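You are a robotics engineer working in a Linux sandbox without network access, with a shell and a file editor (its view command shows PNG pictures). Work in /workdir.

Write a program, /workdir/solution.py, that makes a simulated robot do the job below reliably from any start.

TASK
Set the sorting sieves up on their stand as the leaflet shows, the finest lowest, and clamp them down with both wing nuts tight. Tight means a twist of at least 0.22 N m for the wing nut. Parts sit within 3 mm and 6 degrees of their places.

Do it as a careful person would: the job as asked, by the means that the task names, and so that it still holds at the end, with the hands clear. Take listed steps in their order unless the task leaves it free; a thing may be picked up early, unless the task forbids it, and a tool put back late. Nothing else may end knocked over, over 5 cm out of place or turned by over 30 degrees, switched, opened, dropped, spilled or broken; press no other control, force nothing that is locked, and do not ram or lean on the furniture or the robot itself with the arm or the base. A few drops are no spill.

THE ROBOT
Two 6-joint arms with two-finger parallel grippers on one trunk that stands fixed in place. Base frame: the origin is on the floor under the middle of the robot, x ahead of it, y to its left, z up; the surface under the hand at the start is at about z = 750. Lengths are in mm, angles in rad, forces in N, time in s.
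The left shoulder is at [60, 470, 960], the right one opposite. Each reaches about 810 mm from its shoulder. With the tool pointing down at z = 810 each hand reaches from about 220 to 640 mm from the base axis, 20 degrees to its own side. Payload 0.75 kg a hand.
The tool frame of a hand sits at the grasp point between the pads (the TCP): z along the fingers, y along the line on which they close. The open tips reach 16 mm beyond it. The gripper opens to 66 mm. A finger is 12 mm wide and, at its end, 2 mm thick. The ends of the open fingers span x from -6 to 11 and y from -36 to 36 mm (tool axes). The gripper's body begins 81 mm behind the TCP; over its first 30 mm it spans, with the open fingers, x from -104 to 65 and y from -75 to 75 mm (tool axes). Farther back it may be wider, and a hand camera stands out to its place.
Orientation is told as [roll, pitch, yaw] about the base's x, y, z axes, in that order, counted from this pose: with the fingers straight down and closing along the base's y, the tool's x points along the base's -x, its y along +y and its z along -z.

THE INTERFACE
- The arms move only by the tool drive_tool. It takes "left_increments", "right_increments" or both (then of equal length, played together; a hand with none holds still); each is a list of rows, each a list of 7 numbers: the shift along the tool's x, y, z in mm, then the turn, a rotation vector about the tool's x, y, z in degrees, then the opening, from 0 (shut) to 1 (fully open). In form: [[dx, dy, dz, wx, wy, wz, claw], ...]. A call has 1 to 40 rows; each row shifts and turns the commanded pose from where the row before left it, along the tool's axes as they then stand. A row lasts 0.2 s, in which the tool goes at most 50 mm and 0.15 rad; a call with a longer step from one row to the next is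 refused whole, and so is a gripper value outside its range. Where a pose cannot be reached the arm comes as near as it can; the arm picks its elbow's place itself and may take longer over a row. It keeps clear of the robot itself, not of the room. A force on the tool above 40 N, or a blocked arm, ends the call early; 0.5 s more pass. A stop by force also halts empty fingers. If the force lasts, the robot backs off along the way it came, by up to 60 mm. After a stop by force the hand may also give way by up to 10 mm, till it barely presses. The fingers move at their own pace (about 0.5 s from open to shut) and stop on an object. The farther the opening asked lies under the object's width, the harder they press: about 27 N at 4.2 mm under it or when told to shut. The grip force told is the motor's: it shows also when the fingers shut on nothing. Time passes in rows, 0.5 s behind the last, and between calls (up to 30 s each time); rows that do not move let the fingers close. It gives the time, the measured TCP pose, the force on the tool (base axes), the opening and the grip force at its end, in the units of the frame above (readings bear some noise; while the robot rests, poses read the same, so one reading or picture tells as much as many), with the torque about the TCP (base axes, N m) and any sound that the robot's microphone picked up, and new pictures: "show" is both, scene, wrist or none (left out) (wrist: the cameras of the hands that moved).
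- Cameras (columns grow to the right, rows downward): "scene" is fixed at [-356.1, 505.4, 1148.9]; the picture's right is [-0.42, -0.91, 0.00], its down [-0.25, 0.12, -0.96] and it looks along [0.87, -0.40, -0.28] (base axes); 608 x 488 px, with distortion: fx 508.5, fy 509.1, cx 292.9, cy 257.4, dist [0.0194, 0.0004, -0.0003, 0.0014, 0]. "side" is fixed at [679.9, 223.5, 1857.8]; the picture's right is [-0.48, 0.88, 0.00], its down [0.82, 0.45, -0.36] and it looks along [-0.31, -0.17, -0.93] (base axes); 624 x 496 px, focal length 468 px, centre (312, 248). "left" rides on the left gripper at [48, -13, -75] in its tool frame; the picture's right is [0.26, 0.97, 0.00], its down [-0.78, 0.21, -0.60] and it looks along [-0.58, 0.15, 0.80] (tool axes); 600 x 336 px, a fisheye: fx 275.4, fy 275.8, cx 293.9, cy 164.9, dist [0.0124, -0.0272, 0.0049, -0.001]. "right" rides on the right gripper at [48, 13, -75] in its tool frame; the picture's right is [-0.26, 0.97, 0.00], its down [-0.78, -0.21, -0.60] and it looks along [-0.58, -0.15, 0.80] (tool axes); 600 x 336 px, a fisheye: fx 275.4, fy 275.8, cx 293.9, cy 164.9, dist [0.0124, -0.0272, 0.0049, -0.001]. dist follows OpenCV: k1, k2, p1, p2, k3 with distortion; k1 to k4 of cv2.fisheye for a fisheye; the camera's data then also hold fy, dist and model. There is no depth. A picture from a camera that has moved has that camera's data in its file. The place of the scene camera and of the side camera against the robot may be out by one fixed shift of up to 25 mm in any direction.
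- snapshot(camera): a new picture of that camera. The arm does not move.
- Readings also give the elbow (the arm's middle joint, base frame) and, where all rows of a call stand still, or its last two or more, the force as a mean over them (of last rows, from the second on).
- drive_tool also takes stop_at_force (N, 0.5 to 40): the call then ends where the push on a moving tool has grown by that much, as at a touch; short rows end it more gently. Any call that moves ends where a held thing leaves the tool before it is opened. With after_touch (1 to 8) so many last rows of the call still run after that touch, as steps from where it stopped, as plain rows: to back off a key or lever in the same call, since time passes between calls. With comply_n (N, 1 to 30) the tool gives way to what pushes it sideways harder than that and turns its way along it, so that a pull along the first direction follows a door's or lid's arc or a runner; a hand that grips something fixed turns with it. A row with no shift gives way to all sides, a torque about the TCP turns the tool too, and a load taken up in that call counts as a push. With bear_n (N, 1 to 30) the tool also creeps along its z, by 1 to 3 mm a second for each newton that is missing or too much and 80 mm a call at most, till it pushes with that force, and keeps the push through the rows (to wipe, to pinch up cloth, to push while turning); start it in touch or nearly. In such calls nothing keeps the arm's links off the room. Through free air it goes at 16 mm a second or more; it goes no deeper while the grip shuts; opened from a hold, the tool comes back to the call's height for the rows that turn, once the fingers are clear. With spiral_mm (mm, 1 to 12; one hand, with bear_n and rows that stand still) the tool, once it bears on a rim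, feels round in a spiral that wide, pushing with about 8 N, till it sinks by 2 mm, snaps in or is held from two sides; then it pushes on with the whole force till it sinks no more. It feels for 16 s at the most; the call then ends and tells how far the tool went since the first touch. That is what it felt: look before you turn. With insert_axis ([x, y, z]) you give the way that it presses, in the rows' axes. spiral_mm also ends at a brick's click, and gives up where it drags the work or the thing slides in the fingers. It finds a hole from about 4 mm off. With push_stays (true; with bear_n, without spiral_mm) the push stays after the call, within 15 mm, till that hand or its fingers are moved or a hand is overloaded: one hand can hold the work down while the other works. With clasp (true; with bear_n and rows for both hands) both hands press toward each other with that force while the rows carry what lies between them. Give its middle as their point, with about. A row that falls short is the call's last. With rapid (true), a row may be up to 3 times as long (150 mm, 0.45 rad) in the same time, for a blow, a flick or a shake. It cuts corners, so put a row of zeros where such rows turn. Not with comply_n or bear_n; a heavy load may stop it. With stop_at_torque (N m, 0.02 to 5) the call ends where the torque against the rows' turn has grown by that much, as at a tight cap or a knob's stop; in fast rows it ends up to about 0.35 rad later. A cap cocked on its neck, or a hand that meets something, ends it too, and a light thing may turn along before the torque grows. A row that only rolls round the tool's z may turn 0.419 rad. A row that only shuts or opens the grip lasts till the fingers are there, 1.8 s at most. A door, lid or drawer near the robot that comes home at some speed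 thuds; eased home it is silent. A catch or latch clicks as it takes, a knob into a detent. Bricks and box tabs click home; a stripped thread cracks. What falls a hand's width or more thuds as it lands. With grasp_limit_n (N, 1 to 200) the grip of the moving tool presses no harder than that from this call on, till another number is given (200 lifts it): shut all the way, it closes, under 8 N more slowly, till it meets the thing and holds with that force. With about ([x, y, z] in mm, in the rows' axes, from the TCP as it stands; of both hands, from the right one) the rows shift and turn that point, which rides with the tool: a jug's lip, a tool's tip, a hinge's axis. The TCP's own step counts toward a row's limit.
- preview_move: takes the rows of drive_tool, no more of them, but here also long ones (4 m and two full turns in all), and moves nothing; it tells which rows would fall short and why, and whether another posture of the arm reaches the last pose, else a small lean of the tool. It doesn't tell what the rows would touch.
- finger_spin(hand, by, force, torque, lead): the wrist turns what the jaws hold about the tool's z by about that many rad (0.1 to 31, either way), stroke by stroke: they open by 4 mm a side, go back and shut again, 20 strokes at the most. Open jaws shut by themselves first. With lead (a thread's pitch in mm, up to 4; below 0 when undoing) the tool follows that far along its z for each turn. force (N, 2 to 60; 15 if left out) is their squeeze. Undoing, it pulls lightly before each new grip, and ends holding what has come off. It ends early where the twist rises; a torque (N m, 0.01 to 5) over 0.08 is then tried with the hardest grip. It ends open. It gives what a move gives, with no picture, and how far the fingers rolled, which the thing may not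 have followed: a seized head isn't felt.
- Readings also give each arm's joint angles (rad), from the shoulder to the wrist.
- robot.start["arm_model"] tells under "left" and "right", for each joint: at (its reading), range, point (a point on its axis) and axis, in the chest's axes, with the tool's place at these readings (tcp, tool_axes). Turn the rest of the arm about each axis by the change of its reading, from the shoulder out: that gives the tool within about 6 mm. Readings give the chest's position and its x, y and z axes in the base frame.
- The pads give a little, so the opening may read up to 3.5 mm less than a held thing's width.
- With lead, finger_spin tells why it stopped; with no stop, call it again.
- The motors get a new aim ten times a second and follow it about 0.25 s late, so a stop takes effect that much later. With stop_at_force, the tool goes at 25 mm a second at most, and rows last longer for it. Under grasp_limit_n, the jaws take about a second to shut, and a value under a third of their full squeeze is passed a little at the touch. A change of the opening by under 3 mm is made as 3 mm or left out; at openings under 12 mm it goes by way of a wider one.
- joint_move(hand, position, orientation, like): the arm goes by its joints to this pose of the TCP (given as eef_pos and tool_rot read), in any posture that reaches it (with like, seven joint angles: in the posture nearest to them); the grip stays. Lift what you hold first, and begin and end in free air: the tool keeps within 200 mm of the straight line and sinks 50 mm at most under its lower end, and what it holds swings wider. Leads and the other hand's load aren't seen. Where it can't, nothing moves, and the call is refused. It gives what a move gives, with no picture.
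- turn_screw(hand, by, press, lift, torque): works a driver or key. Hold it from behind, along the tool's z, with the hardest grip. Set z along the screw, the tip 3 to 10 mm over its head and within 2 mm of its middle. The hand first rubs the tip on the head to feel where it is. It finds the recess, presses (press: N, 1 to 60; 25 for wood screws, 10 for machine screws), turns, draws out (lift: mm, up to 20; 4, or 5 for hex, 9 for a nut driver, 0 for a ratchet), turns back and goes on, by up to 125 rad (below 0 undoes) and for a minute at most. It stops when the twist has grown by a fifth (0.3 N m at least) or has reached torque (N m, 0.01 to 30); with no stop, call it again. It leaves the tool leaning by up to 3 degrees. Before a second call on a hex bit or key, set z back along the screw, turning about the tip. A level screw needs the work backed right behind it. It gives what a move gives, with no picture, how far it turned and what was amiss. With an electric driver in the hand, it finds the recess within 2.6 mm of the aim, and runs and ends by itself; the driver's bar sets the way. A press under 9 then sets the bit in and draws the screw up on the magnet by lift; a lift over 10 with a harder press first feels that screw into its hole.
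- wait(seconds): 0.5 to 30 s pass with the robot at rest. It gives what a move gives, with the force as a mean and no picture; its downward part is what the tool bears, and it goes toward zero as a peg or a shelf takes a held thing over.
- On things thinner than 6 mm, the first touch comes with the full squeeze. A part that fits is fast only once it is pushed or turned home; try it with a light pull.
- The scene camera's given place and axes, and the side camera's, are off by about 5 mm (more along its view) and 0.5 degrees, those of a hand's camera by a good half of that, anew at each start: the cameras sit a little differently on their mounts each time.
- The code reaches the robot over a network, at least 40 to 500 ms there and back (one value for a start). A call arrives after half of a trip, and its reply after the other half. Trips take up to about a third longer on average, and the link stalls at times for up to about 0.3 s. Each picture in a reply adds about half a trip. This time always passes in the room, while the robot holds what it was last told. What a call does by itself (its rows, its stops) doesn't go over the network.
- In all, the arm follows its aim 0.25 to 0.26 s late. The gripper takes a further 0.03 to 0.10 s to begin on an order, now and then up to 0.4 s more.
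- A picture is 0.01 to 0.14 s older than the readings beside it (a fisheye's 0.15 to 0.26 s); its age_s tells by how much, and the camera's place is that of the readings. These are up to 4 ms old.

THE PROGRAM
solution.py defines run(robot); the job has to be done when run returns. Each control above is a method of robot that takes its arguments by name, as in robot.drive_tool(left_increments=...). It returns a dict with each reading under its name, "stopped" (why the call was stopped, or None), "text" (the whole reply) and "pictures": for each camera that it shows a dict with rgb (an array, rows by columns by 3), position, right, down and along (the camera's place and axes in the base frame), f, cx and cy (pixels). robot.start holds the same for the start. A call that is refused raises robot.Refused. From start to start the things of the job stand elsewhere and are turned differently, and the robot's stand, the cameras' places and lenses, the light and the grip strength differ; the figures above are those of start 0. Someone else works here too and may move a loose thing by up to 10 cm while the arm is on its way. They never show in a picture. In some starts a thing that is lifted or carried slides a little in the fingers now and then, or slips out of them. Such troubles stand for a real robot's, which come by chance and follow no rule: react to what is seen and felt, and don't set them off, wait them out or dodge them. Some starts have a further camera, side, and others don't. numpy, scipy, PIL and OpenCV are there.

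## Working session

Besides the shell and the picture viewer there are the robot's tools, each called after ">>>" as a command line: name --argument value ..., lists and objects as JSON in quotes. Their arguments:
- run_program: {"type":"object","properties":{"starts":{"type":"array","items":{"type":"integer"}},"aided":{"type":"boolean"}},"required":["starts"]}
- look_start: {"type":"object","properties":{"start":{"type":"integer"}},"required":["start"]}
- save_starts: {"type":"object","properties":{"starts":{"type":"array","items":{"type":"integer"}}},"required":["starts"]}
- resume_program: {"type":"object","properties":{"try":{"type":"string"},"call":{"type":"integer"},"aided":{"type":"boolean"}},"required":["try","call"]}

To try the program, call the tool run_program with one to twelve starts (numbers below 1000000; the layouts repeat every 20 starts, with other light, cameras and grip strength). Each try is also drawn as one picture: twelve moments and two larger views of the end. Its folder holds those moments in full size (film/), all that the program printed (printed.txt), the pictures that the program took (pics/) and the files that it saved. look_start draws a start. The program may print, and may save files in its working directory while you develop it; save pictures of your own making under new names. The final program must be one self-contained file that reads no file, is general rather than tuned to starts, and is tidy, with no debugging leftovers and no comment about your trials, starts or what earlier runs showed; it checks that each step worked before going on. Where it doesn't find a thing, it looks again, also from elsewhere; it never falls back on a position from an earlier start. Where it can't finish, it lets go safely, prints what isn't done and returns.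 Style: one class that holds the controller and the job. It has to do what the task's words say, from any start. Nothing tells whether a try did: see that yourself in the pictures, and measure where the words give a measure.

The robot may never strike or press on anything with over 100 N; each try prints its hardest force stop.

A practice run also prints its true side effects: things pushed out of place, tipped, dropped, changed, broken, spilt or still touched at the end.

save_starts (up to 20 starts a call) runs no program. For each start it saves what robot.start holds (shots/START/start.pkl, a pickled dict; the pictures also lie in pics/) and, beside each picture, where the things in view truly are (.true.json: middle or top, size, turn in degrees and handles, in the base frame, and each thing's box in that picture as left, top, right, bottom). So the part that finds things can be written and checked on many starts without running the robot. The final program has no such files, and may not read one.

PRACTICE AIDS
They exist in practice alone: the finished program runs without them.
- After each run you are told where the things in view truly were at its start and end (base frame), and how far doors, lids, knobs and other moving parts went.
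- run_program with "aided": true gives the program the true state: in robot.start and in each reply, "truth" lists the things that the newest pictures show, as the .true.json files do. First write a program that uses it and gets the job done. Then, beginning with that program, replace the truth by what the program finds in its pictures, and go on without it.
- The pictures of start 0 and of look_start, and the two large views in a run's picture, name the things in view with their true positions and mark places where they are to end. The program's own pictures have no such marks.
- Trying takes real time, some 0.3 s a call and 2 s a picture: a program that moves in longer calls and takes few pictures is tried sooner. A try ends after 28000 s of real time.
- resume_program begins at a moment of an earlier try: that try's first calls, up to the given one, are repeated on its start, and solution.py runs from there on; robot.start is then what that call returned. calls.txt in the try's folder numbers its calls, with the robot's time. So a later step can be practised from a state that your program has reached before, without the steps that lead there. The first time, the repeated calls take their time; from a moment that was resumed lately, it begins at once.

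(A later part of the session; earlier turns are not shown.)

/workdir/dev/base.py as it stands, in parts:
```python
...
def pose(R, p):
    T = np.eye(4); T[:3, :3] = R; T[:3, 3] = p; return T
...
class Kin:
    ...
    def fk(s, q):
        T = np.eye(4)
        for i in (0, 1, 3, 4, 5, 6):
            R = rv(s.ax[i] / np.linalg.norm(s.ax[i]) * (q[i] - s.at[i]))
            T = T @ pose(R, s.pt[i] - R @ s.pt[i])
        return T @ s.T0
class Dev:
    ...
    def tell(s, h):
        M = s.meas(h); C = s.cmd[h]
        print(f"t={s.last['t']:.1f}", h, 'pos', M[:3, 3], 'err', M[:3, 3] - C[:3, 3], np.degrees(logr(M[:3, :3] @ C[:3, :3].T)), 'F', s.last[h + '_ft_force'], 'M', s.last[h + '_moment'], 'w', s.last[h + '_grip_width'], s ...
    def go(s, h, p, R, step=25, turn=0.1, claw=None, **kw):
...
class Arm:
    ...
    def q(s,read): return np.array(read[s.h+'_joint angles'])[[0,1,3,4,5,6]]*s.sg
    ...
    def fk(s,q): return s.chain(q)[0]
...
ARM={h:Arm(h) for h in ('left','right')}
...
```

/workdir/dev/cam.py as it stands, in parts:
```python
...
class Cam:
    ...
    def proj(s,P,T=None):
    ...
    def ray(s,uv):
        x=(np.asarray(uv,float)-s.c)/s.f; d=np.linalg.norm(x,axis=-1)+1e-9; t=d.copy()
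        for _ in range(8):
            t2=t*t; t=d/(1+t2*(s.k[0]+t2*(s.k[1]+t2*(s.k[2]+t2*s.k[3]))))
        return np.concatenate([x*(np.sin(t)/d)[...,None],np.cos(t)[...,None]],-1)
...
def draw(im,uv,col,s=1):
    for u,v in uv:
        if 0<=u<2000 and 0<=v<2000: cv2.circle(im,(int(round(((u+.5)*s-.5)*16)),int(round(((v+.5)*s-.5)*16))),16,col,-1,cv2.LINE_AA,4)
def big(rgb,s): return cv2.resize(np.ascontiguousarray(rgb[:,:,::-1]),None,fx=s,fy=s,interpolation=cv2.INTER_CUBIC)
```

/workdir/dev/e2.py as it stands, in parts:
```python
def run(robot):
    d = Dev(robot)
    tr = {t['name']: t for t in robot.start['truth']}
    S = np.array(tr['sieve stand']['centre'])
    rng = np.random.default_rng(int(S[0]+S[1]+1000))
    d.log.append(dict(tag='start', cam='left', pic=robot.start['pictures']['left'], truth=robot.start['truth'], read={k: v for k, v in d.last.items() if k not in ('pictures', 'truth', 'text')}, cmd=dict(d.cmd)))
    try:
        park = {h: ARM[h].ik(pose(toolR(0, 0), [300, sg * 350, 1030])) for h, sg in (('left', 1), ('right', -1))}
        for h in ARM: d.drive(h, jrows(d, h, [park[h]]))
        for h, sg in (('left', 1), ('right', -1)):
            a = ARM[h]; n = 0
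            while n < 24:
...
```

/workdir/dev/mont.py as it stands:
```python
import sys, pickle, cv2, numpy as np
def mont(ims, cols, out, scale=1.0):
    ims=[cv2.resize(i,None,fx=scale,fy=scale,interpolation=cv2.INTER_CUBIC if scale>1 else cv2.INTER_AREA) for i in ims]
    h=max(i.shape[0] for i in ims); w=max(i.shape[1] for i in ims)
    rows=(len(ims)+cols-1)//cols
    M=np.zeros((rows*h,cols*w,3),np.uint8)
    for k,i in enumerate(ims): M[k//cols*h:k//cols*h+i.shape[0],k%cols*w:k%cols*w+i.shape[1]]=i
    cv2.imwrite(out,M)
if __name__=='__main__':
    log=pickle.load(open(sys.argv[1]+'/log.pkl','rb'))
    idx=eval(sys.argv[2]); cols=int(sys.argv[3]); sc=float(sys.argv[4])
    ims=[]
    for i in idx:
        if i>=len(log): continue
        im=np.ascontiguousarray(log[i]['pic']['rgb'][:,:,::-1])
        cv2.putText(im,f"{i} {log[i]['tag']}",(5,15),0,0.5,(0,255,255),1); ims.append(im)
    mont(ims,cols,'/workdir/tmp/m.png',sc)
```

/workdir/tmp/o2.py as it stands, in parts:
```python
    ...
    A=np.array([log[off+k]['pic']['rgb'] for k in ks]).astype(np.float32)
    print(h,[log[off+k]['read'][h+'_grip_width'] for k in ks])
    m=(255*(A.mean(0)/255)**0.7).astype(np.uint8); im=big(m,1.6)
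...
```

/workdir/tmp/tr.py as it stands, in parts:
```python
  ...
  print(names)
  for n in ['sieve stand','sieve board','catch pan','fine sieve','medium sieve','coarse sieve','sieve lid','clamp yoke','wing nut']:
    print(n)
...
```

View /workdir/tmp/m.png

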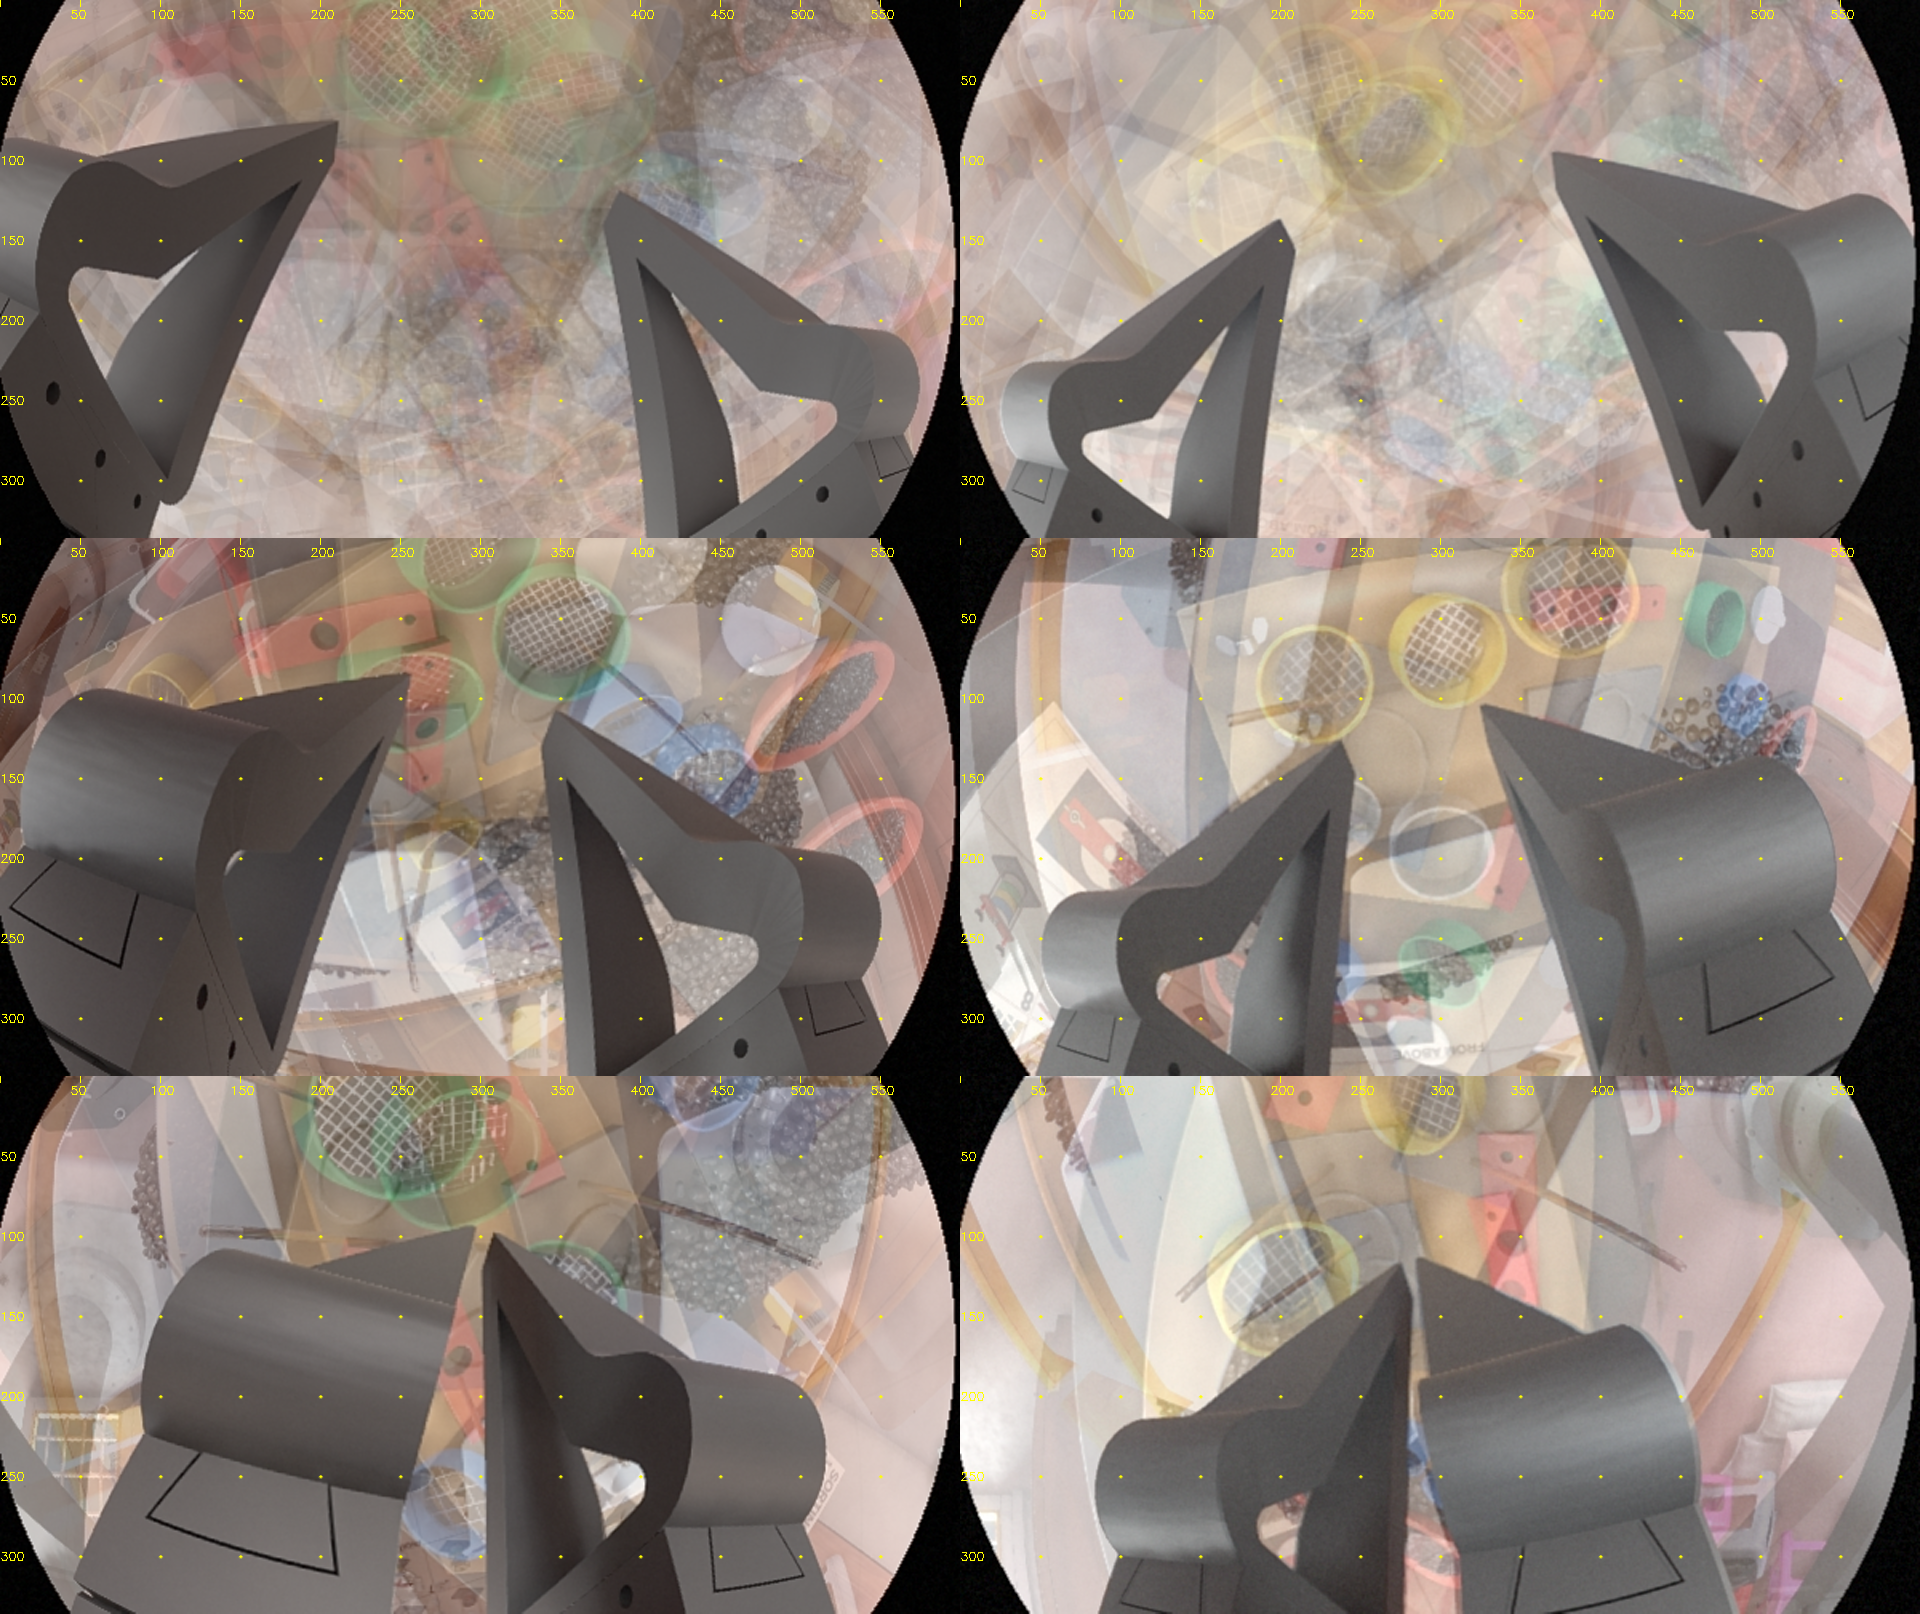

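```bash
cd /workdir; cat > tmp/o3.py <<'E'
import sys; sys.path.insert(0,'/workdir/dev')
from cam import *
log=pickle.load(open('runs/003_start8/log.pkl','rb'))
c=Cam(log[1]['pic'])
def mount(sg):
    return pose(Rot.from_matrix(np.array([[0.256*sg,0.967,0],[-0.777,0.206*sg,-0.595],[-0.575,0.153*sg,0.8035]]).T).as_matrix(),[48.4,-12.8*sg,-74.7])
def tri(name,sg,side,obs):
    M=mount(sg); A=np.zeros((3,3)); b=np.zeros(3); rs=[]
    for w,u,v in obs:
        d=M[:3,:3]@c.ray([((u%960)+.5)/1.6-.5,((v%538)+.5)/1.6-.5]); o=M[:3,3]-[0,side*w/2,0]; P=np.eye(3)-np.outer(d,d); A+=P; b+=P@o; rs.append((P,o))
    x=np.linalg.solve(A,b); print(name,sg,side,x,[round(float(np.linalg.norm(P@(x-o))),2) for P,o in rs])
tri('tip near',1,-1,[(66,337,121),(32.9,406,673),(4,474,1225)])
tri('tip near',1,1,[(66,619,191),(32.9,557,711),(4,494,1233)])
tri('tip far',1,1,[(66,604,230),(32.9,543,747),(4,484,1266)])
tri('tip near',-1,1,[(66,1553,152),(32.9,1481,705),(4,1418,1258)])
tri('tip near',-1,-1,[(66,1281,219),(32.9,1341,741),(4,1401,1263)])
tri('tip far',-1,-1,[(66,1295,250),(32.9,1355,775),(4,1412,1296)])
tri('kn outer',1,1,[(66,901,437),(32.9,864,982),(4,808,1523)])
tri('kn inner',1,1,[(66,855,444),(32.9,779,987),(4,665,1526)])
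tri('kn inner',1,-1,[(66,38,316),(32.9,196,909),(4,405,1499)])
tri('kn outer',1,-1,[(32.9,24,848),(4,146,1434)])
tri('kn outer',-1,-1,[(66,1015,460),(32.9,1058,1008),(4,1111,1549)])
tri('kn inner',-1,-1,[(66,1067,469),(32.9,1135,1016),(4,1237,1560)])
tri('hole apex',1,1,[(66,637,258),(32.9,567,778),(4,497,1296)])
tri('hole apex',1,-1,[(66,300,180),(32.9,383,736)])
tri('hole corner',1,1,[(66,759,390),(32.9,673,918),(4,578,1445)])
tri('hole corner',1,-1,[(66,158,278),(32.9,288,852)])
tri('hole base',1,-1,[(66,166,477),(32.9,272,1048)])
tri('neck',1,1,[(66,775,321),(32.9,700,835),(4,602,1356)])
tri('neck',1,-1,[(66,172,187),(32.9,310,752)])
tri('sil neck',1,-1,[(66,105,158),(32.9,188,708),(4,308,1267)])
tri('sil top',1,-1,[(32.9,95,689),(4,222,1250)])
tri('sil top',1,1,[(66,880,331),(32.9,835,856),(4,770,1378)])
tri('sil side',1,1,[(66,919,385),(32.9,881,915),(4,826,1452)])
im=cv2.imread('shots/7/pics/000_scene.png'); ims=[]
for i in (7,8,14,18):
    s=pickle.load(open(f'shots/{i}/start.pkl','rb'))
    for cam,h in (('scene','left'),('side','left')):
        cc=Cam(s['pictures'][cam]); T=ARM[h].fk(ARM[h].q(s)); u,v=cc.proj((T@[0,0,-70,1])[:3]).astype(int); r=80 if cam=='scene' else 70
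        im=cv2.copyMakeBorder((255*(cc.rgb/255)**.7).astype(np.uint8),100,100,100,100,0)[v+100-r:v+100+r,u+100-r:u+100+r]
        ims.append(big(im,240/r))
mont(ims,4,'tmp/m.png')
E
python3 tmp/o3.py
```

```text
tip near 1 -1 [13.41 -1.05 16.63] [0.31, 0.55, 0.38]
tip near 1 1 [13.55 -0.05 15.52] [0.15, 0.27, 0.18]
tip far 1 1 [ 4.64 -0.34 13.79] [1.12, 0.09, 1.05]
tip near -1 1 [ 7.18 -3.05 14.94] [0.02, 0.05, 0.03]
tip near -1 -1 [ 6.81 -3.27 15.07] [0.11, 0.23, 0.12]
tip far -1 -1 [-2.01 -3.02 13.98] [0.05, 0.42, 0.41]
kn outer 1 1 [ 22.5   29.62 -59.03] [0.25, 0.31, 0.36]
kn inner 1 1 [ 24.5    6.64 -59.89] [0.28, 0.07, 0.21]
kn inner 1 -1 [ 23.85  -8.68 -59.14] [0.23, 0.2, 0.05]
kn outer 1 -1 [ 23.66 -27.43 -59.23] [0.13, 0.13]
kn outer -1 -1 [ 17.35 -31.5  -59.66] [0.4, 0.29, 0.65]
kn inner -1 -1 [ 17.85 -11.56 -59.46] [0.27, 0.26, 0.22]
hole apex 1 1 [ 8.06  1.03 -3.27] [0.27, 0.2, 0.44]
hole apex 1 -1 [ 7.22 -2.42 -2.05] [0.08, 0.08]
hole corner 1 1 [ 14.33   6.79 -42.79] [0.21, 0.37, 0.17]
hole corner 1 -1 [ 14.67  -7.12 -42.92] [0.13, 0.13]
hole base 1 -1 [-12.31  -7.95 -55.21] [0.1, 0.1]
neck 1 1 [ 22.66   7.8  -36.12] [0.37, 0.53, 0.16]
neck 1 -1 [ 24.07  -6.46 -38.16] [0.07, 0.07]
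sil neck 1 -1 [ 22.77 -23.49 -32.1 ] [0.7, 1.02, 0.52]
sil top 1 -1 [ 31.61 -26.32 -46.35] [0.02, 0.02]
sil top 1 1 [ 30.08  24.83 -43.96] [0.15, 0.22, 0.18]
sil side 1 1 [ 30.79  25.11 -55.7 ] [0.26, 0.38, 0.12]
```

View /workdir/tmp/m.png

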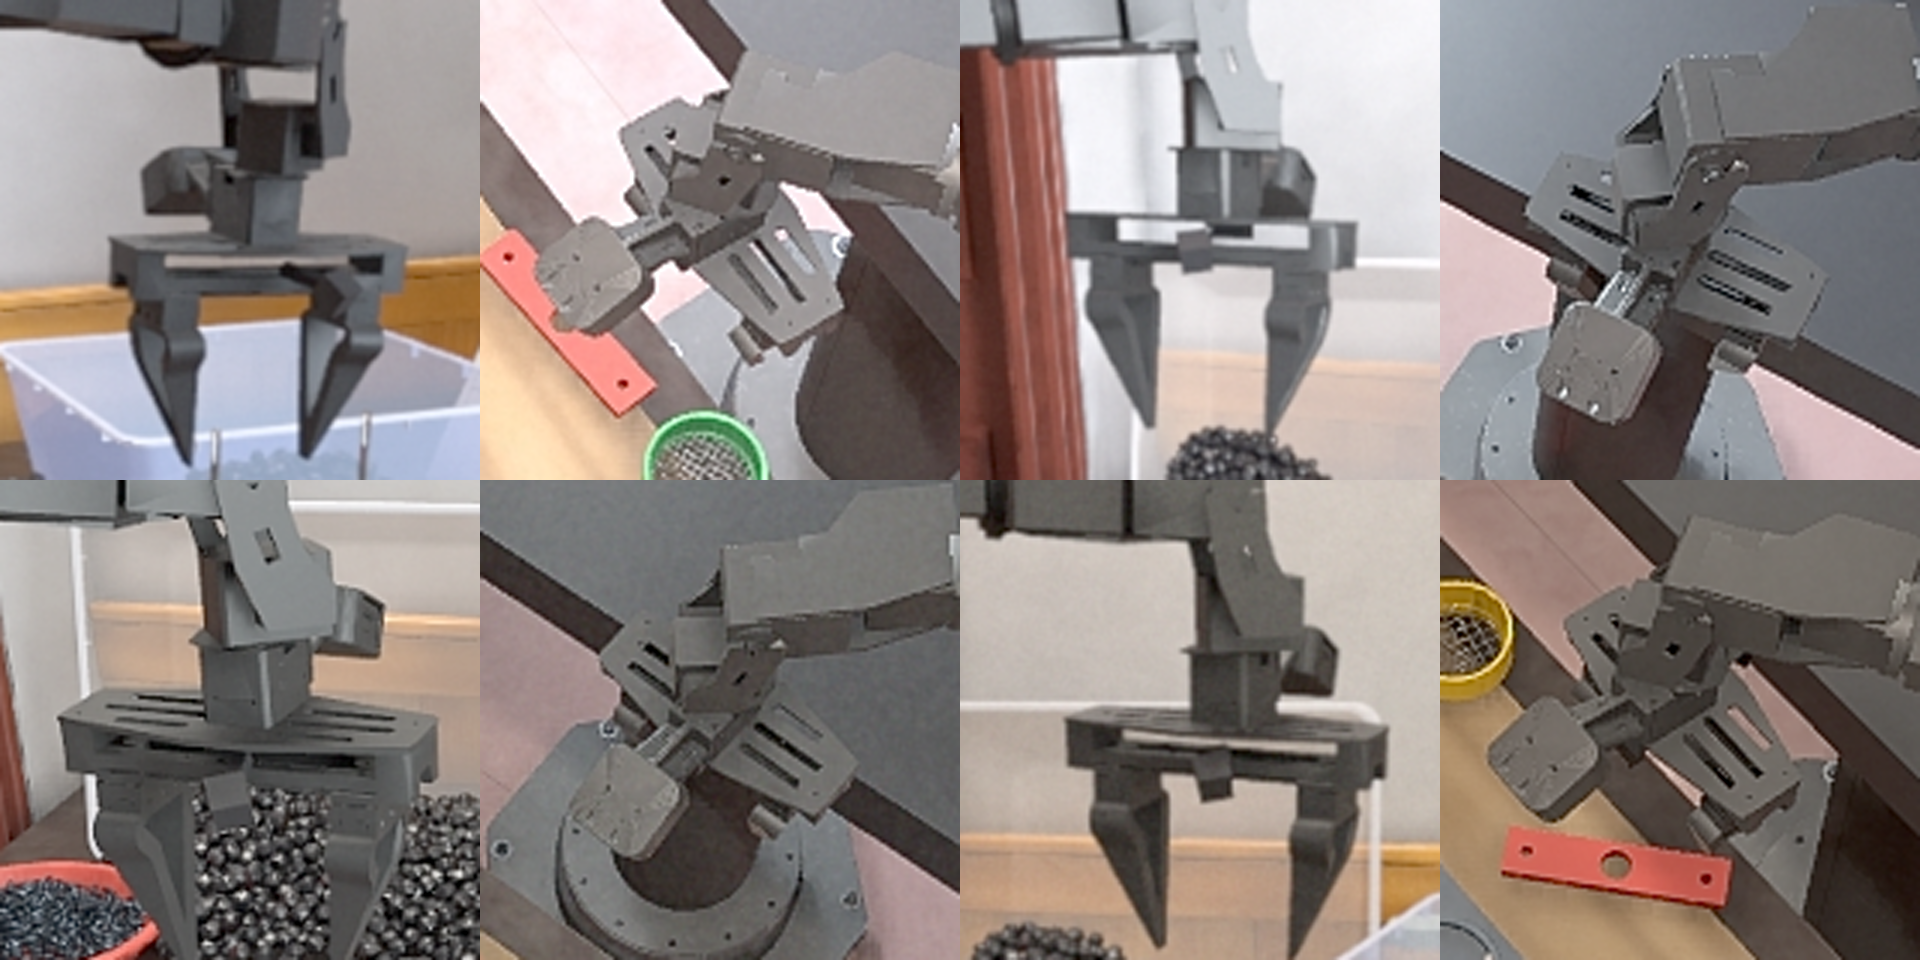

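```bash
cd /workdir; mkdir -p src; cat > src/a_geom.py <<'E'
"""Stack the sorting sieves on their stand and clamp them with the yoke and both wing nuts.

The arms' readings are too coarse for this work, so the hand cameras guide it. Solid models of
the things are fitted to the edges in the pictures; the same fits keep each arm calibrated.
One hand works while the other one watches. Lengths are in mm and angles in rad.
"""
import itertools
import math
from types import SimpleNamespace as Record

import cv2
import numpy as np
from scipy.linalg import block_diag
from scipy.ndimage import gaussian_filter1d, maximum_filter1d
from scipy.spatial import ConvexHull
from scipy.spatial.transform import Rotation

DEG = math.pi / 180
X, Y, Z = np.eye(3)
HANDS = ('left', 'right')
SIDE = {'left': 1, 'right': -1}
OTHER = {'left': 'right', 'right': 'left'}


# ---------------------------------------------------------------- poses

def unit(v):
    return v / (np.linalg.norm(v, axis=-1, keepdims=True) + 1e-12)


def norm(v):
    return float(np.linalg.norm(v))


def wrap(angle, period=2 * math.pi):
    return (angle + period / 2) % period - period / 2


def heading(v):
    return math.atan2(v[1], v[0])


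def compass(angle):
    return np.array([math.cos(angle), math.sin(angle), 0.0])


def turn(vector):
    return cv2.Rodrigues(np.asarray(vector, float))[0]


def turn_vector(R):
    return Rotation.from_matrix(R).as_rotvec()


def turn_between(a, b):
    axis = np.cross(a, b)
    return turn(unit(axis) * math.atan2(norm(axis), np.dot(a, b)))


def pose(R=np.eye(3), p=(0, 0, 0)):
    T = np.eye(4)
    T[:3, :3], T[:3, 3] = R, p
    return T


def inverse(T):
    return pose(T[:3, :3].T, -T[:3, :3].T @ T[:3, 3])


def carry(T, points):
    return np.asarray(points, float) @ T[:3, :3].T + T[:3, 3]


def shifted(T, shift):
    return pose(T[:3, :3], T[:3, 3] + shift)


def nudged(T, twist):
    """T shifted by twist[:3] and turned about its own origin by twist[3:] (base axes)."""
    return pose(turn(twist[3:]) @ T[:3, :3], T[:3, 3] + twist[:3])


def gap(A, B):
    """The twist that nudges A onto B."""
    return np.r_[B[:3, 3] - A[:3, 3], turn_vector(B[:3, :3] @ A[:3, :3].T)]


def spread(shift, tilt, R=np.eye(3)):
    """Covariance of a twist with these standard deviations along and about the axes R."""
    B = block_diag(R * np.asarray(shift, float), R * np.asarray(tilt, float))
    return B @ B.T


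def hand_axes(yaw, lean=0.0, toward=None):
    """Tool axes: fingers down, turned by yaw, their tips then swung by lean toward a heading."""
    toward = yaw if toward is None else toward
    return turn(lean * np.cross(compass(toward), Z)) @ turn(yaw * Z) @ np.diag([-1.0, 1.0, -1.0])


# ---------------------------------------------------------------- the arms

UPPER_ARM, UPPER_ARM_CRANK, FOREARM, WRIST_TO_TCP = 305.85, 0.196, 300.0, 199.75
SHOULDER = {hand: np.array([60.0, 470.0 * SIDE[hand], 960.0]) for hand in HANDS}
JOINT_SIGN = {'left': np.array([-1, 1, 1, -1, 1, -1]), 'right': np.ones(6)}
JOINT_LOW = np.array([-2.0, -1.2, 0.42, -1.9, 0.28, -2.95])
JOINT_HIGH = np.array([2.0, 1.19, 2.9, 1.9, 2.1, 2.95])
FULL_OPENING = 66.0


def chain(hand, q):
    """The tool's pose, and a point on each joint's axis with that axis."""
    waist = turn(q[0] * Z)
    elbow = SHOULDER[hand] + waist @ turn((q[1] + UPPER_ARM_CRANK) * Y) @ (UPPER_ARM * Z)
    fore = waist @ turn((q[1] + q[2] - math.pi / 2) * Y)
    wrist = elbow + FOREARM * fore[:, 0]
    bent = fore @ turn(q[3] * X) @ turn(q[4] * Y)
    R = bent @ turn(q[5] * X) @ turn(math.pi / 2 * Y)
    points = np.array([SHOULDER[hand], SHOULDER[hand], elbow, wrist, wrist, wrist])
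    axes = np.array([Z, waist[:, 1], waist[:, 1], fore[:, 0], bent[:, 1], bent[:, 0]])
    return pose(R, wrist + WRIST_TO_TCP * R[:, 2]), points, axes


def tool_pose(hand, q):
    return chain(hand, q)[0]


def jacobian(hand, q, at):
    """The twist of a frame at this point of the hand for each joint's turn."""
    _, points, axes = chain(hand, q)
    return np.vstack([np.cross(axes, at - points).T, axes.T])


def joints_for(hand, T, margin=0.0):
    """Joint angles (elbow up) that reach T, or None where they leave the working range."""
    d = T[:3, 3] - WRIST_TO_TCP * T[:3, 2] - SHOULDER[hand]
    cosine = (d @ d - UPPER_ARM ** 2 - FOREARM ** 2) / (2 * UPPER_ARM * FOREARM)
    if abs(cosine) >= 1:
        return None
    bend = math.acos(cosine)
    lean = (math.atan2(math.hypot(d[0], d[1]), d[2])
            - math.atan2(FOREARM * math.sin(bend), UPPER_ARM + FOREARM * cosine))
    fore = turn(heading(d) * Z) @ turn((lean + bend - math.pi / 2) * Y)
    M = fore.T @ T[:3, :3] @ turn(-math.pi / 2 * Y)
    q = np.array([heading(d), lean - UPPER_ARM_CRANK, bend + UPPER_ARM_CRANK,
                  math.atan2(M[1, 0], -M[2, 0]), math.acos(min(1.0, max(-1.0, M[0, 0]))),
                  math.atan2(M[0, 1], M[0, 2])])
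    return q if np.all(q > JOINT_LOW + margin) and np.all(q < JOINT_HIGH - margin) else None


E
cat > src/b_solids.py <<'E'
# ---------------------------------------------------------------- solids

def stroke(a, b, pitch):
    """Points about pitch apart between a and b."""
    n = max(1, round(norm(b - a) / pitch))
    return a + np.outer((np.arange(n) + 0.5) / n, b - a)


def hull(corners, paint=None, pitch=4.0):
    """A convex piece. Each row of its edges holds a point, the edge's way and both faces' normals."""
    corners = np.array(corners, float)
    mesh = ConvexHull(corners)
    edges = []
    for i, neighbours in enumerate(mesh.neighbors):
        for j in neighbours[neighbours > i]:
            first, second = mesh.equations[[i, j], :3]
            if first @ second < 0.999:
                a, b = corners[np.intersect1d(mesh.simplices[i], mesh.simplices[j])]
                edges += [(p, unit(b - a), first, second) for p in stroke(a, b, pitch)]
    return Record(corners=corners, planes=np.unique(mesh.equations.round(5), axis=0),
                  edges=np.array(edges), paint=paint, radius=None, hollow=False)


def box(xs, ys, zs, paint=None, pitch=4.0):
    return hull(list(itertools.product(xs, ys, zs)), paint, pitch)


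def drum(radius, low, high, paint=None, y=0.0, count=48, hollow=False):
    """An upright cylinder; a hollow one is a hole in another piece."""
    ring = np.array([compass(a) for a in np.arange(count) * 2 * math.pi / count])
    ends = np.array([[0, y, low], [0, y, high]], float)
    out = -1 if hollow else 1
    edges = [(end + radius * r, np.cross(Z, r), out * r, up)
             for end, up in zip(ends, (-Z, Z)) for r in ring]
    facets = np.array([compass(a) for a in np.arange(32) * math.pi / 16])
    planes = [(*r, -0.995 * radius - r[1] * y) for r in facets] + [(0, 0, -1, low), (0, 0, 1, -high)]
    return Record(corners=np.vstack([end + radius * facets for end in ends]), planes=np.array(planes),
                  edges=np.array(edges), paint=paint, radius=radius, ends=ends, hollow=hollow)


def edges_seen(piece, eye):
    """Points on the piece's edges that face the eye, the way out across each, and if it is outline."""
    points, way, first, second = piece.edges.transpose(1, 0, 2)
    sight = unit(eye - points)
    front = np.stack([(first * sight).sum(1), (second * sight).sum(1)]) > 0
    out = unit(np.cross(way, sight))
    out *= np.sign((out * (first + second)).sum(1) + 1e-9)[:, None]
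    keep, outline = front.any(0), ~front.all(0)
    if piece.hollow:
        share = (piece.ends[1, 2] - points[:, 2]) / np.maximum(sight[:, 2], 1e-3)
        keep &= np.linalg.norm(points + share[:, None] * sight - piece.ends[1], axis=1) < piece.radius + 0.01
    points, out, outline = points[keep], out[keep], outline[keep]
    if piece.radius and not piece.hollow and norm((eye - piece.ends[0])[:2]) > piece.radius * 1.02:
        to_eye = eye - piece.ends[0]
        half = math.acos(piece.radius / norm(to_eye[:2]))
        axis = stroke(*piece.ends, min(4.0, norm(piece.ends[1] - piece.ends[0]) / 5))
        for side in (compass(heading(to_eye) + half), compass(heading(to_eye) - half)):
            points = np.vstack([points, axis + piece.radius * side])
            out = np.vstack([out, np.tile(side, (len(axis), 1))])
            outline = np.r_[outline, np.ones(len(axis), bool)]
    return points, out, outline


def hides(piece, T, eye, points, grown=0.0):
    """Which points the piece, at T and grown by so much, hides from the eye."""
    back = inverse(T)
    start = piece.planes[:, :3] @ carry(back, eye) + piece.planes[:, 3] - grown
    end = carry(back, points) @ piece.planes[:, :3].T + piece.planes[:, 3] - grown
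    crossing = start / np.where(np.abs(start - end) < 1e-9, 1e-9, start - end)
    enter = np.where(start > 0, np.where(end < 0, crossing, 2.0), 0.0).max(1)
    leave = np.where((start <= 0) & (end > 0), crossing, 1.0).min(1)
    return enter < leave


def distance_to(pieces, T, points):
    """A lower bound of the distance from the nearest of the points to the solid at T."""
    local = carry(inverse(T), points)
    return min(float((local @ p.planes[:, :3].T + p.planes[:, 3]).max(1).min())
               for p in pieces if not p.hollow)


E
cat > dev/fit0.py <<'E'
# first calibration fitter (generic edges, truth for things)
import sys; sys.path.insert(0,'/workdir/dev')
exec(open('/workdir/src/a_geom.py').read()); exec(open('/workdir/src/b_solids.py').read())
import pickle
from cam import Cam, draw, big, mont
D0=dict(bx=115,by=320,px=50,py=80,ph=10,rod=56,rr=3,ro=38.5,ri=34.5,rh=14,sr=38.5,sf=5,sh=34,si=36,yl=72,yw=16,yh=10,yhole=4,yc=9.5,yd=56,lr=38,l0=5,l1=9,kr=8,kh=30)
def shapes(D):
    s=Record(**D)
    sv=lambda c:[drum(s.sr,s.sf-17,s.sh-17,c)]
    return {'sieve board':[box((-s.bx,s.bx),(-s.by,s.by),(-4,5),'wood',10)],
     'sieve stand':[box((-s.px,s.px),(-s.py,s.py),(-79,s.ph-79),'slate',5),drum(s.ro,s.ph-79,s.rh-79,'ring'),drum(s.ri,s.ph-79,s.rh-79,'ring',hollow=True)]+[drum(s.rr,s.ph-79,79,'rod',y,12) for y in (-s.rod,s.rod)],
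     'catch pan':sv('grey'),'fine sieve':sv('green'),'medium sieve':sv('yellow'),'coarse sieve':sv('blue'),
     'clamp yoke':[box((-s.yw,s.yw),(-s.yl,s.yl),(-5,s.yh-5),'red'),drum(s.yc,-5,s.yh-5,'red',0,24,True)]+[drum(s.yhole,-5,s.yh-5,'red',y,12,True) for y in (-s.yd,s.yd)],
     'sieve lid':[drum(s.lr,s.l0-15,s.l1-15,'white'),drum(s.kr,s.l1-15,s.kh-15,'knob',0,16)]}
def finger(side):
    f=lambda pts: hull([(2.75+sx*w,side*y,z) for w,y,z in pts for sx in (-1,1)])
    return [f([(4.4,0,15.5),(4.4,2,15),(15,7,-37),(15,26,-37)]), f([(15,7,-36),(15,26,-36),(22,7,-43),(22,28,-43),(23,7,-53),(23,28,-53),(15.5,7,-61),(15.5,29,-61)]), f([(15.5,7,-60),(15.5,29,-60),(18,7,-84),(18,29,-84)])]
FING={s:finger(s) for s in (-1,1)}
def mount(sg): return pose(Rotation.from_matrix(np.array([[0.256*sg,0.967,0],[-0.777,0.206*sg,-0.595],[-0.575,0.153*sg,0.8035]]).T).as_matrix(),[48.4,-12.8*sg,-74.7])
def truth_poses(log):
    P={}
    for l in log:
        for t in l['truth'] or []:
            if t['name'] in NAMES and t['tilt']==0: P[t['name']]=pose(turn((t['yaw']+90)*DEG*Z),t['centre'])
    return P
NAMES=list(shapes(D0))
def samples(c,T,SH,P,h,w,cull=True):
    eye=T[:3,3]; out=[]
    for n,Tn in P.items():
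        for k,pc in enumerate(SH[n]):
            p,o,ol=edges_seen(pc,carry(inverse(Tn),eye)); out.append((carry(Tn,p),o@Tn[:3,:3].T,ol,[n]*len(p),[pc.paint]*len(p)))
    p,o,ol,nm,pt=[np.concatenate(x) for x in zip(*out)]
    if not cull: return p,o,ol,nm,pt
    uv=c.proj(p,T); ok=(uv[:,0]>4)&(uv[:,0]<595)&(uv[:,1]>4)&(uv[:,1]<331)&(np.linalg.norm(uv-c.c,axis=1)<293)
    for n,Tn in P.items():
        for pc in SH[n]:
            if not pc.hollow: ok&=~hides(pc,Tn,eye,p,-0.3)
    H=T@inverse(mount(SIDE[h]))
    for s in (-1,1):
        for pc in FING[s]: ok&=~hides(pc,H@pose(p=[0,s*w/2,0]),eye,p,4)
    return p[ok],o[ok],ol[ok],nm[ok],pt[ok]
def profiles(c,T,p,o,L):
    uv=c.proj(p,T); G=np.stack([c.proj(p+e*0.01,T)-uv for e in np.eye(3)],2)*100
    t=unit(np.einsum('nij,nj->ni',G,np.cross(o,p-T[:3,3]))); n=t[:,::-1]*[1,-1]; n*=np.sign((np.einsum('nij,nj->ni',G,o)*n).sum(1))[:,None]
    g=np.einsum('ni,nij->nj',n,G); k=np.arange(-L,L+1)
    im=c.rgb.astype(np.float32); pr=0
    for a in (-1,0,1):
        m=(uv[:,None]+n[:,None]*k[None,:,None]+a*t[:,None]).astype(np.float32); pr=pr+cv2.remap(im,m[...,0],m[...,1],cv2.INTER_LINEAR,borderMode=cv2.BORDER_REPLICATE)/3
    return uv,n,g,pr
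def strength(pr):
    d=np.gradient(pr,axis=1); m=d.mean(2,keepdims=True)
    return np.sqrt(m[...,0]**2+3*((d-m)**2).sum(2))
def pick(e,sig):
    L=e.shape[1]//2; k=np.arange(-L,L+1)
    pk=(e>=np.roll(e,1,1))&(e>=np.roll(e,-1,1)); pk[:,[0,-1]]=False
    sc=pk*e/(e+15)*np.exp(-.5*(k/sig)**2); j=np.clip(sc.argmax(1),1,2*L-1); i=np.arange(len(e))
    a,b,cc=e[i,j-1],e[i,j],e[i,j+1]
    return k[j]+np.clip(.5*(a-cc)/(a-2*b+cc-1e-6),-.5,.5), (sc.max(1)>0)*b**2/(b**2+36)
def locate(c,T0,SH,P,h,w,rng=np.random.default_rng(0)):
    T=T0; sd=np.r_[[6]*3,[.03]*3]
    for L,blurs in ((30,(8,6,4,3)),(12,(3,2,1.5))):
        p,o,ol,nm,pt=samples(c,T,SH,P,h,w); m=ol&(pt!='rod')&(pt!='ring'); p,o=p[m],o[m]
        uv,n,g,pr=profiles(c,T,p,o,L); lg=np.log(pr+15); ch=np.linalg.norm(np.gradient(gaussian_filter1d(lg-lg.mean(2,keepdims=True),1,axis=1),axis=1),axis=2); e=ch**2/(ch**2+.05**2)
        J=-np.c_[g,np.cross(p-T[:3,3],g)]; mu=np.zeros(6); C=np.diag((sd*(1 if L>20 else .3))**2)
        for b in blurs:
            eb=gaussian_filter1d(e,b,axis=1)
            for _ in range(2):
                d=rng.multivariate_normal(mu,C,600); idx=np.clip(np.rint(d@J.T).astype(int)+L,0,2*L)
                sc=eb[np.arange(len(p)),idx].sum(1)-0.1*(((d+gap(T0,T))/sd)**2).sum(1); el=d[np.argsort(-sc)[:60]]; mu=el.mean(0); C=np.cov(el.T)*1.3
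        T=nudged(T,mu)
    for sig in (4,3,2,1.5,1,1):
        p,o,ol,nm,pt=samples(c,T,SH,P,h,w); uv,n,g,pr=profiles(c,T,p,o,8); r,wt=pick(strength(pr),sig*1.5)
        J=-np.c_[g,np.cross(p-T[:3,3],g)]; d=np.zeros(6)
        for _ in range(4):
            W=wt/(1+((r-J@d)/(sig*.7))**2)**2; Hh=J.T@(J*W[:,None])+np.diag(sd**-2.); d=np.linalg.solve(Hh,J.T@(W*r)-gap(T0,T)/sd**2)
        T=nudged(T,d)
    return Record(T=T,H=Hh-np.diag(sd**-2.),uv=uv,n=n,r=r,W=W,wt=wt,p=p,o=o,ol=ol,nm=nm,pt=pt,g=g,pr=pr,J=J)
if __name__=='__main__':
    SH=shapes(D0); allf={}
    for run in sys.argv[1:]:
        log=pickle.load(open(f'runs/{run}/log.pkl','rb')); P=truth_poses(log); fs=[]
        for i,l in enumerate(log):
            h=l['cam']; c=Cam(l['pic'])
            try: f=locate(c,c.T,SH,P,h,l['read'][h+'_grip_width'])
            except Exception as e: continue
            f.i=i; f.h=h; f.q=np.array(l['read'][h+'_joint angles'])[[0,1,3,4,5,6]]*JOINT_SIGN[h]; f.T0=c.T; f.P=P; f.good=float((f.W[f.ol]>.4).mean()); fs.append(f)
        print(run,np.round([f.good for f in fs],2)); allf[run]=fs
    pickle.dump(allf,open('tmp/fits.pkl','wb'))
E
time python3 dev/fit0.py 002_start0 003_start8 003_start19 003_start13; cat > tmp/o4.py <<'E'
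import sys; sys.path.insert(0,'/workdir/dev')
from fit0 import *
allf=pickle.load(open('tmp/fits.pkl','rb')); ims=[]
run='002_start0'; log=pickle.load(open(f'runs/{run}/log.pkl','rb'))
for f in allf[run]:
    if f.i in (2,13,16,17):
        im=big(log[f.i]['pic']['rgb'],3); draw(im,f.uv[f.W>.4],(0,255,0),3); draw(im,f.uv[f.W<=.4],(0,0,255),3)
        ims.append({2:im[0:540,600:1700][:,140:],13:im[100:640,600:1560],16:im[0:640,480:1440],17:im[0:640,300:1260]}[f.i])
mont(ims,2,'tmp/m.png')
E
python3 tmp/o4.py
```

```text
002_start0 [0.58 0.76 0.59 0.62 0.53 0.5  0.56 0.63 0.58 0.43 0.76 0.77 0.49 0.52 0.53 0.42 0.39 0.31 0.5 ]
003_start8 [0.6  0.5  0.36 0.47 0.5  0.45 0.55 0.44 0.42 0.4  0.47 0.57 0.53 0.44 0.5  0.67 0.54 0.59 0.39 0.36 0.43 0.44 0.47 0.46 0.71 0.42 0.52 0.39 0.41 0.61 0.63
 0.45 0.63 0.48 0.42 0.71 0.45 0.48 0.62 0.53 0.71 0.75 0.48 0.52 0.41 0.58 0.45 0.53 0.46]
003_start19 [0.45 0.63 0.43 0.45 0.44 0.35 0.43 0.53 0.47 0.4  0.45 0.4  0.45 0.37 0.42 0.69 0.55 0.46 0.64 0.52 0.55 0.49 0.52 0.71 0.4  0.4  0.45 0.71 0.49 0.63 0.55
 0.71 0.54 0.6  0.54 0.54 0.57 0.31 0.55 0.57 0.58 0.56 0.46 0.56 0.58 0.35 0.34 0.71 0.61]
003_start13 [0.54 0.58 0.55 0.63 0.63 0.48 0.44 0.35 0.53 0.53 0.55 0.46 0.46 0.44 0.57 0.82 0.52 0.43 0.56 0.48 0.56 0.46 0.54 0.74 0.53 0.62 0.36 0.46 0.39 0.48 0.49
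 0.35 0.49 0.49 0.41 0.49 0.48 0.55 0.46 0.4  0.48 0.36 0.6  0.51 0.51 0.45 0.52 0.71 0.44]
real	0m18.959s
user	0m36.201s
sys	0m0.295s
```

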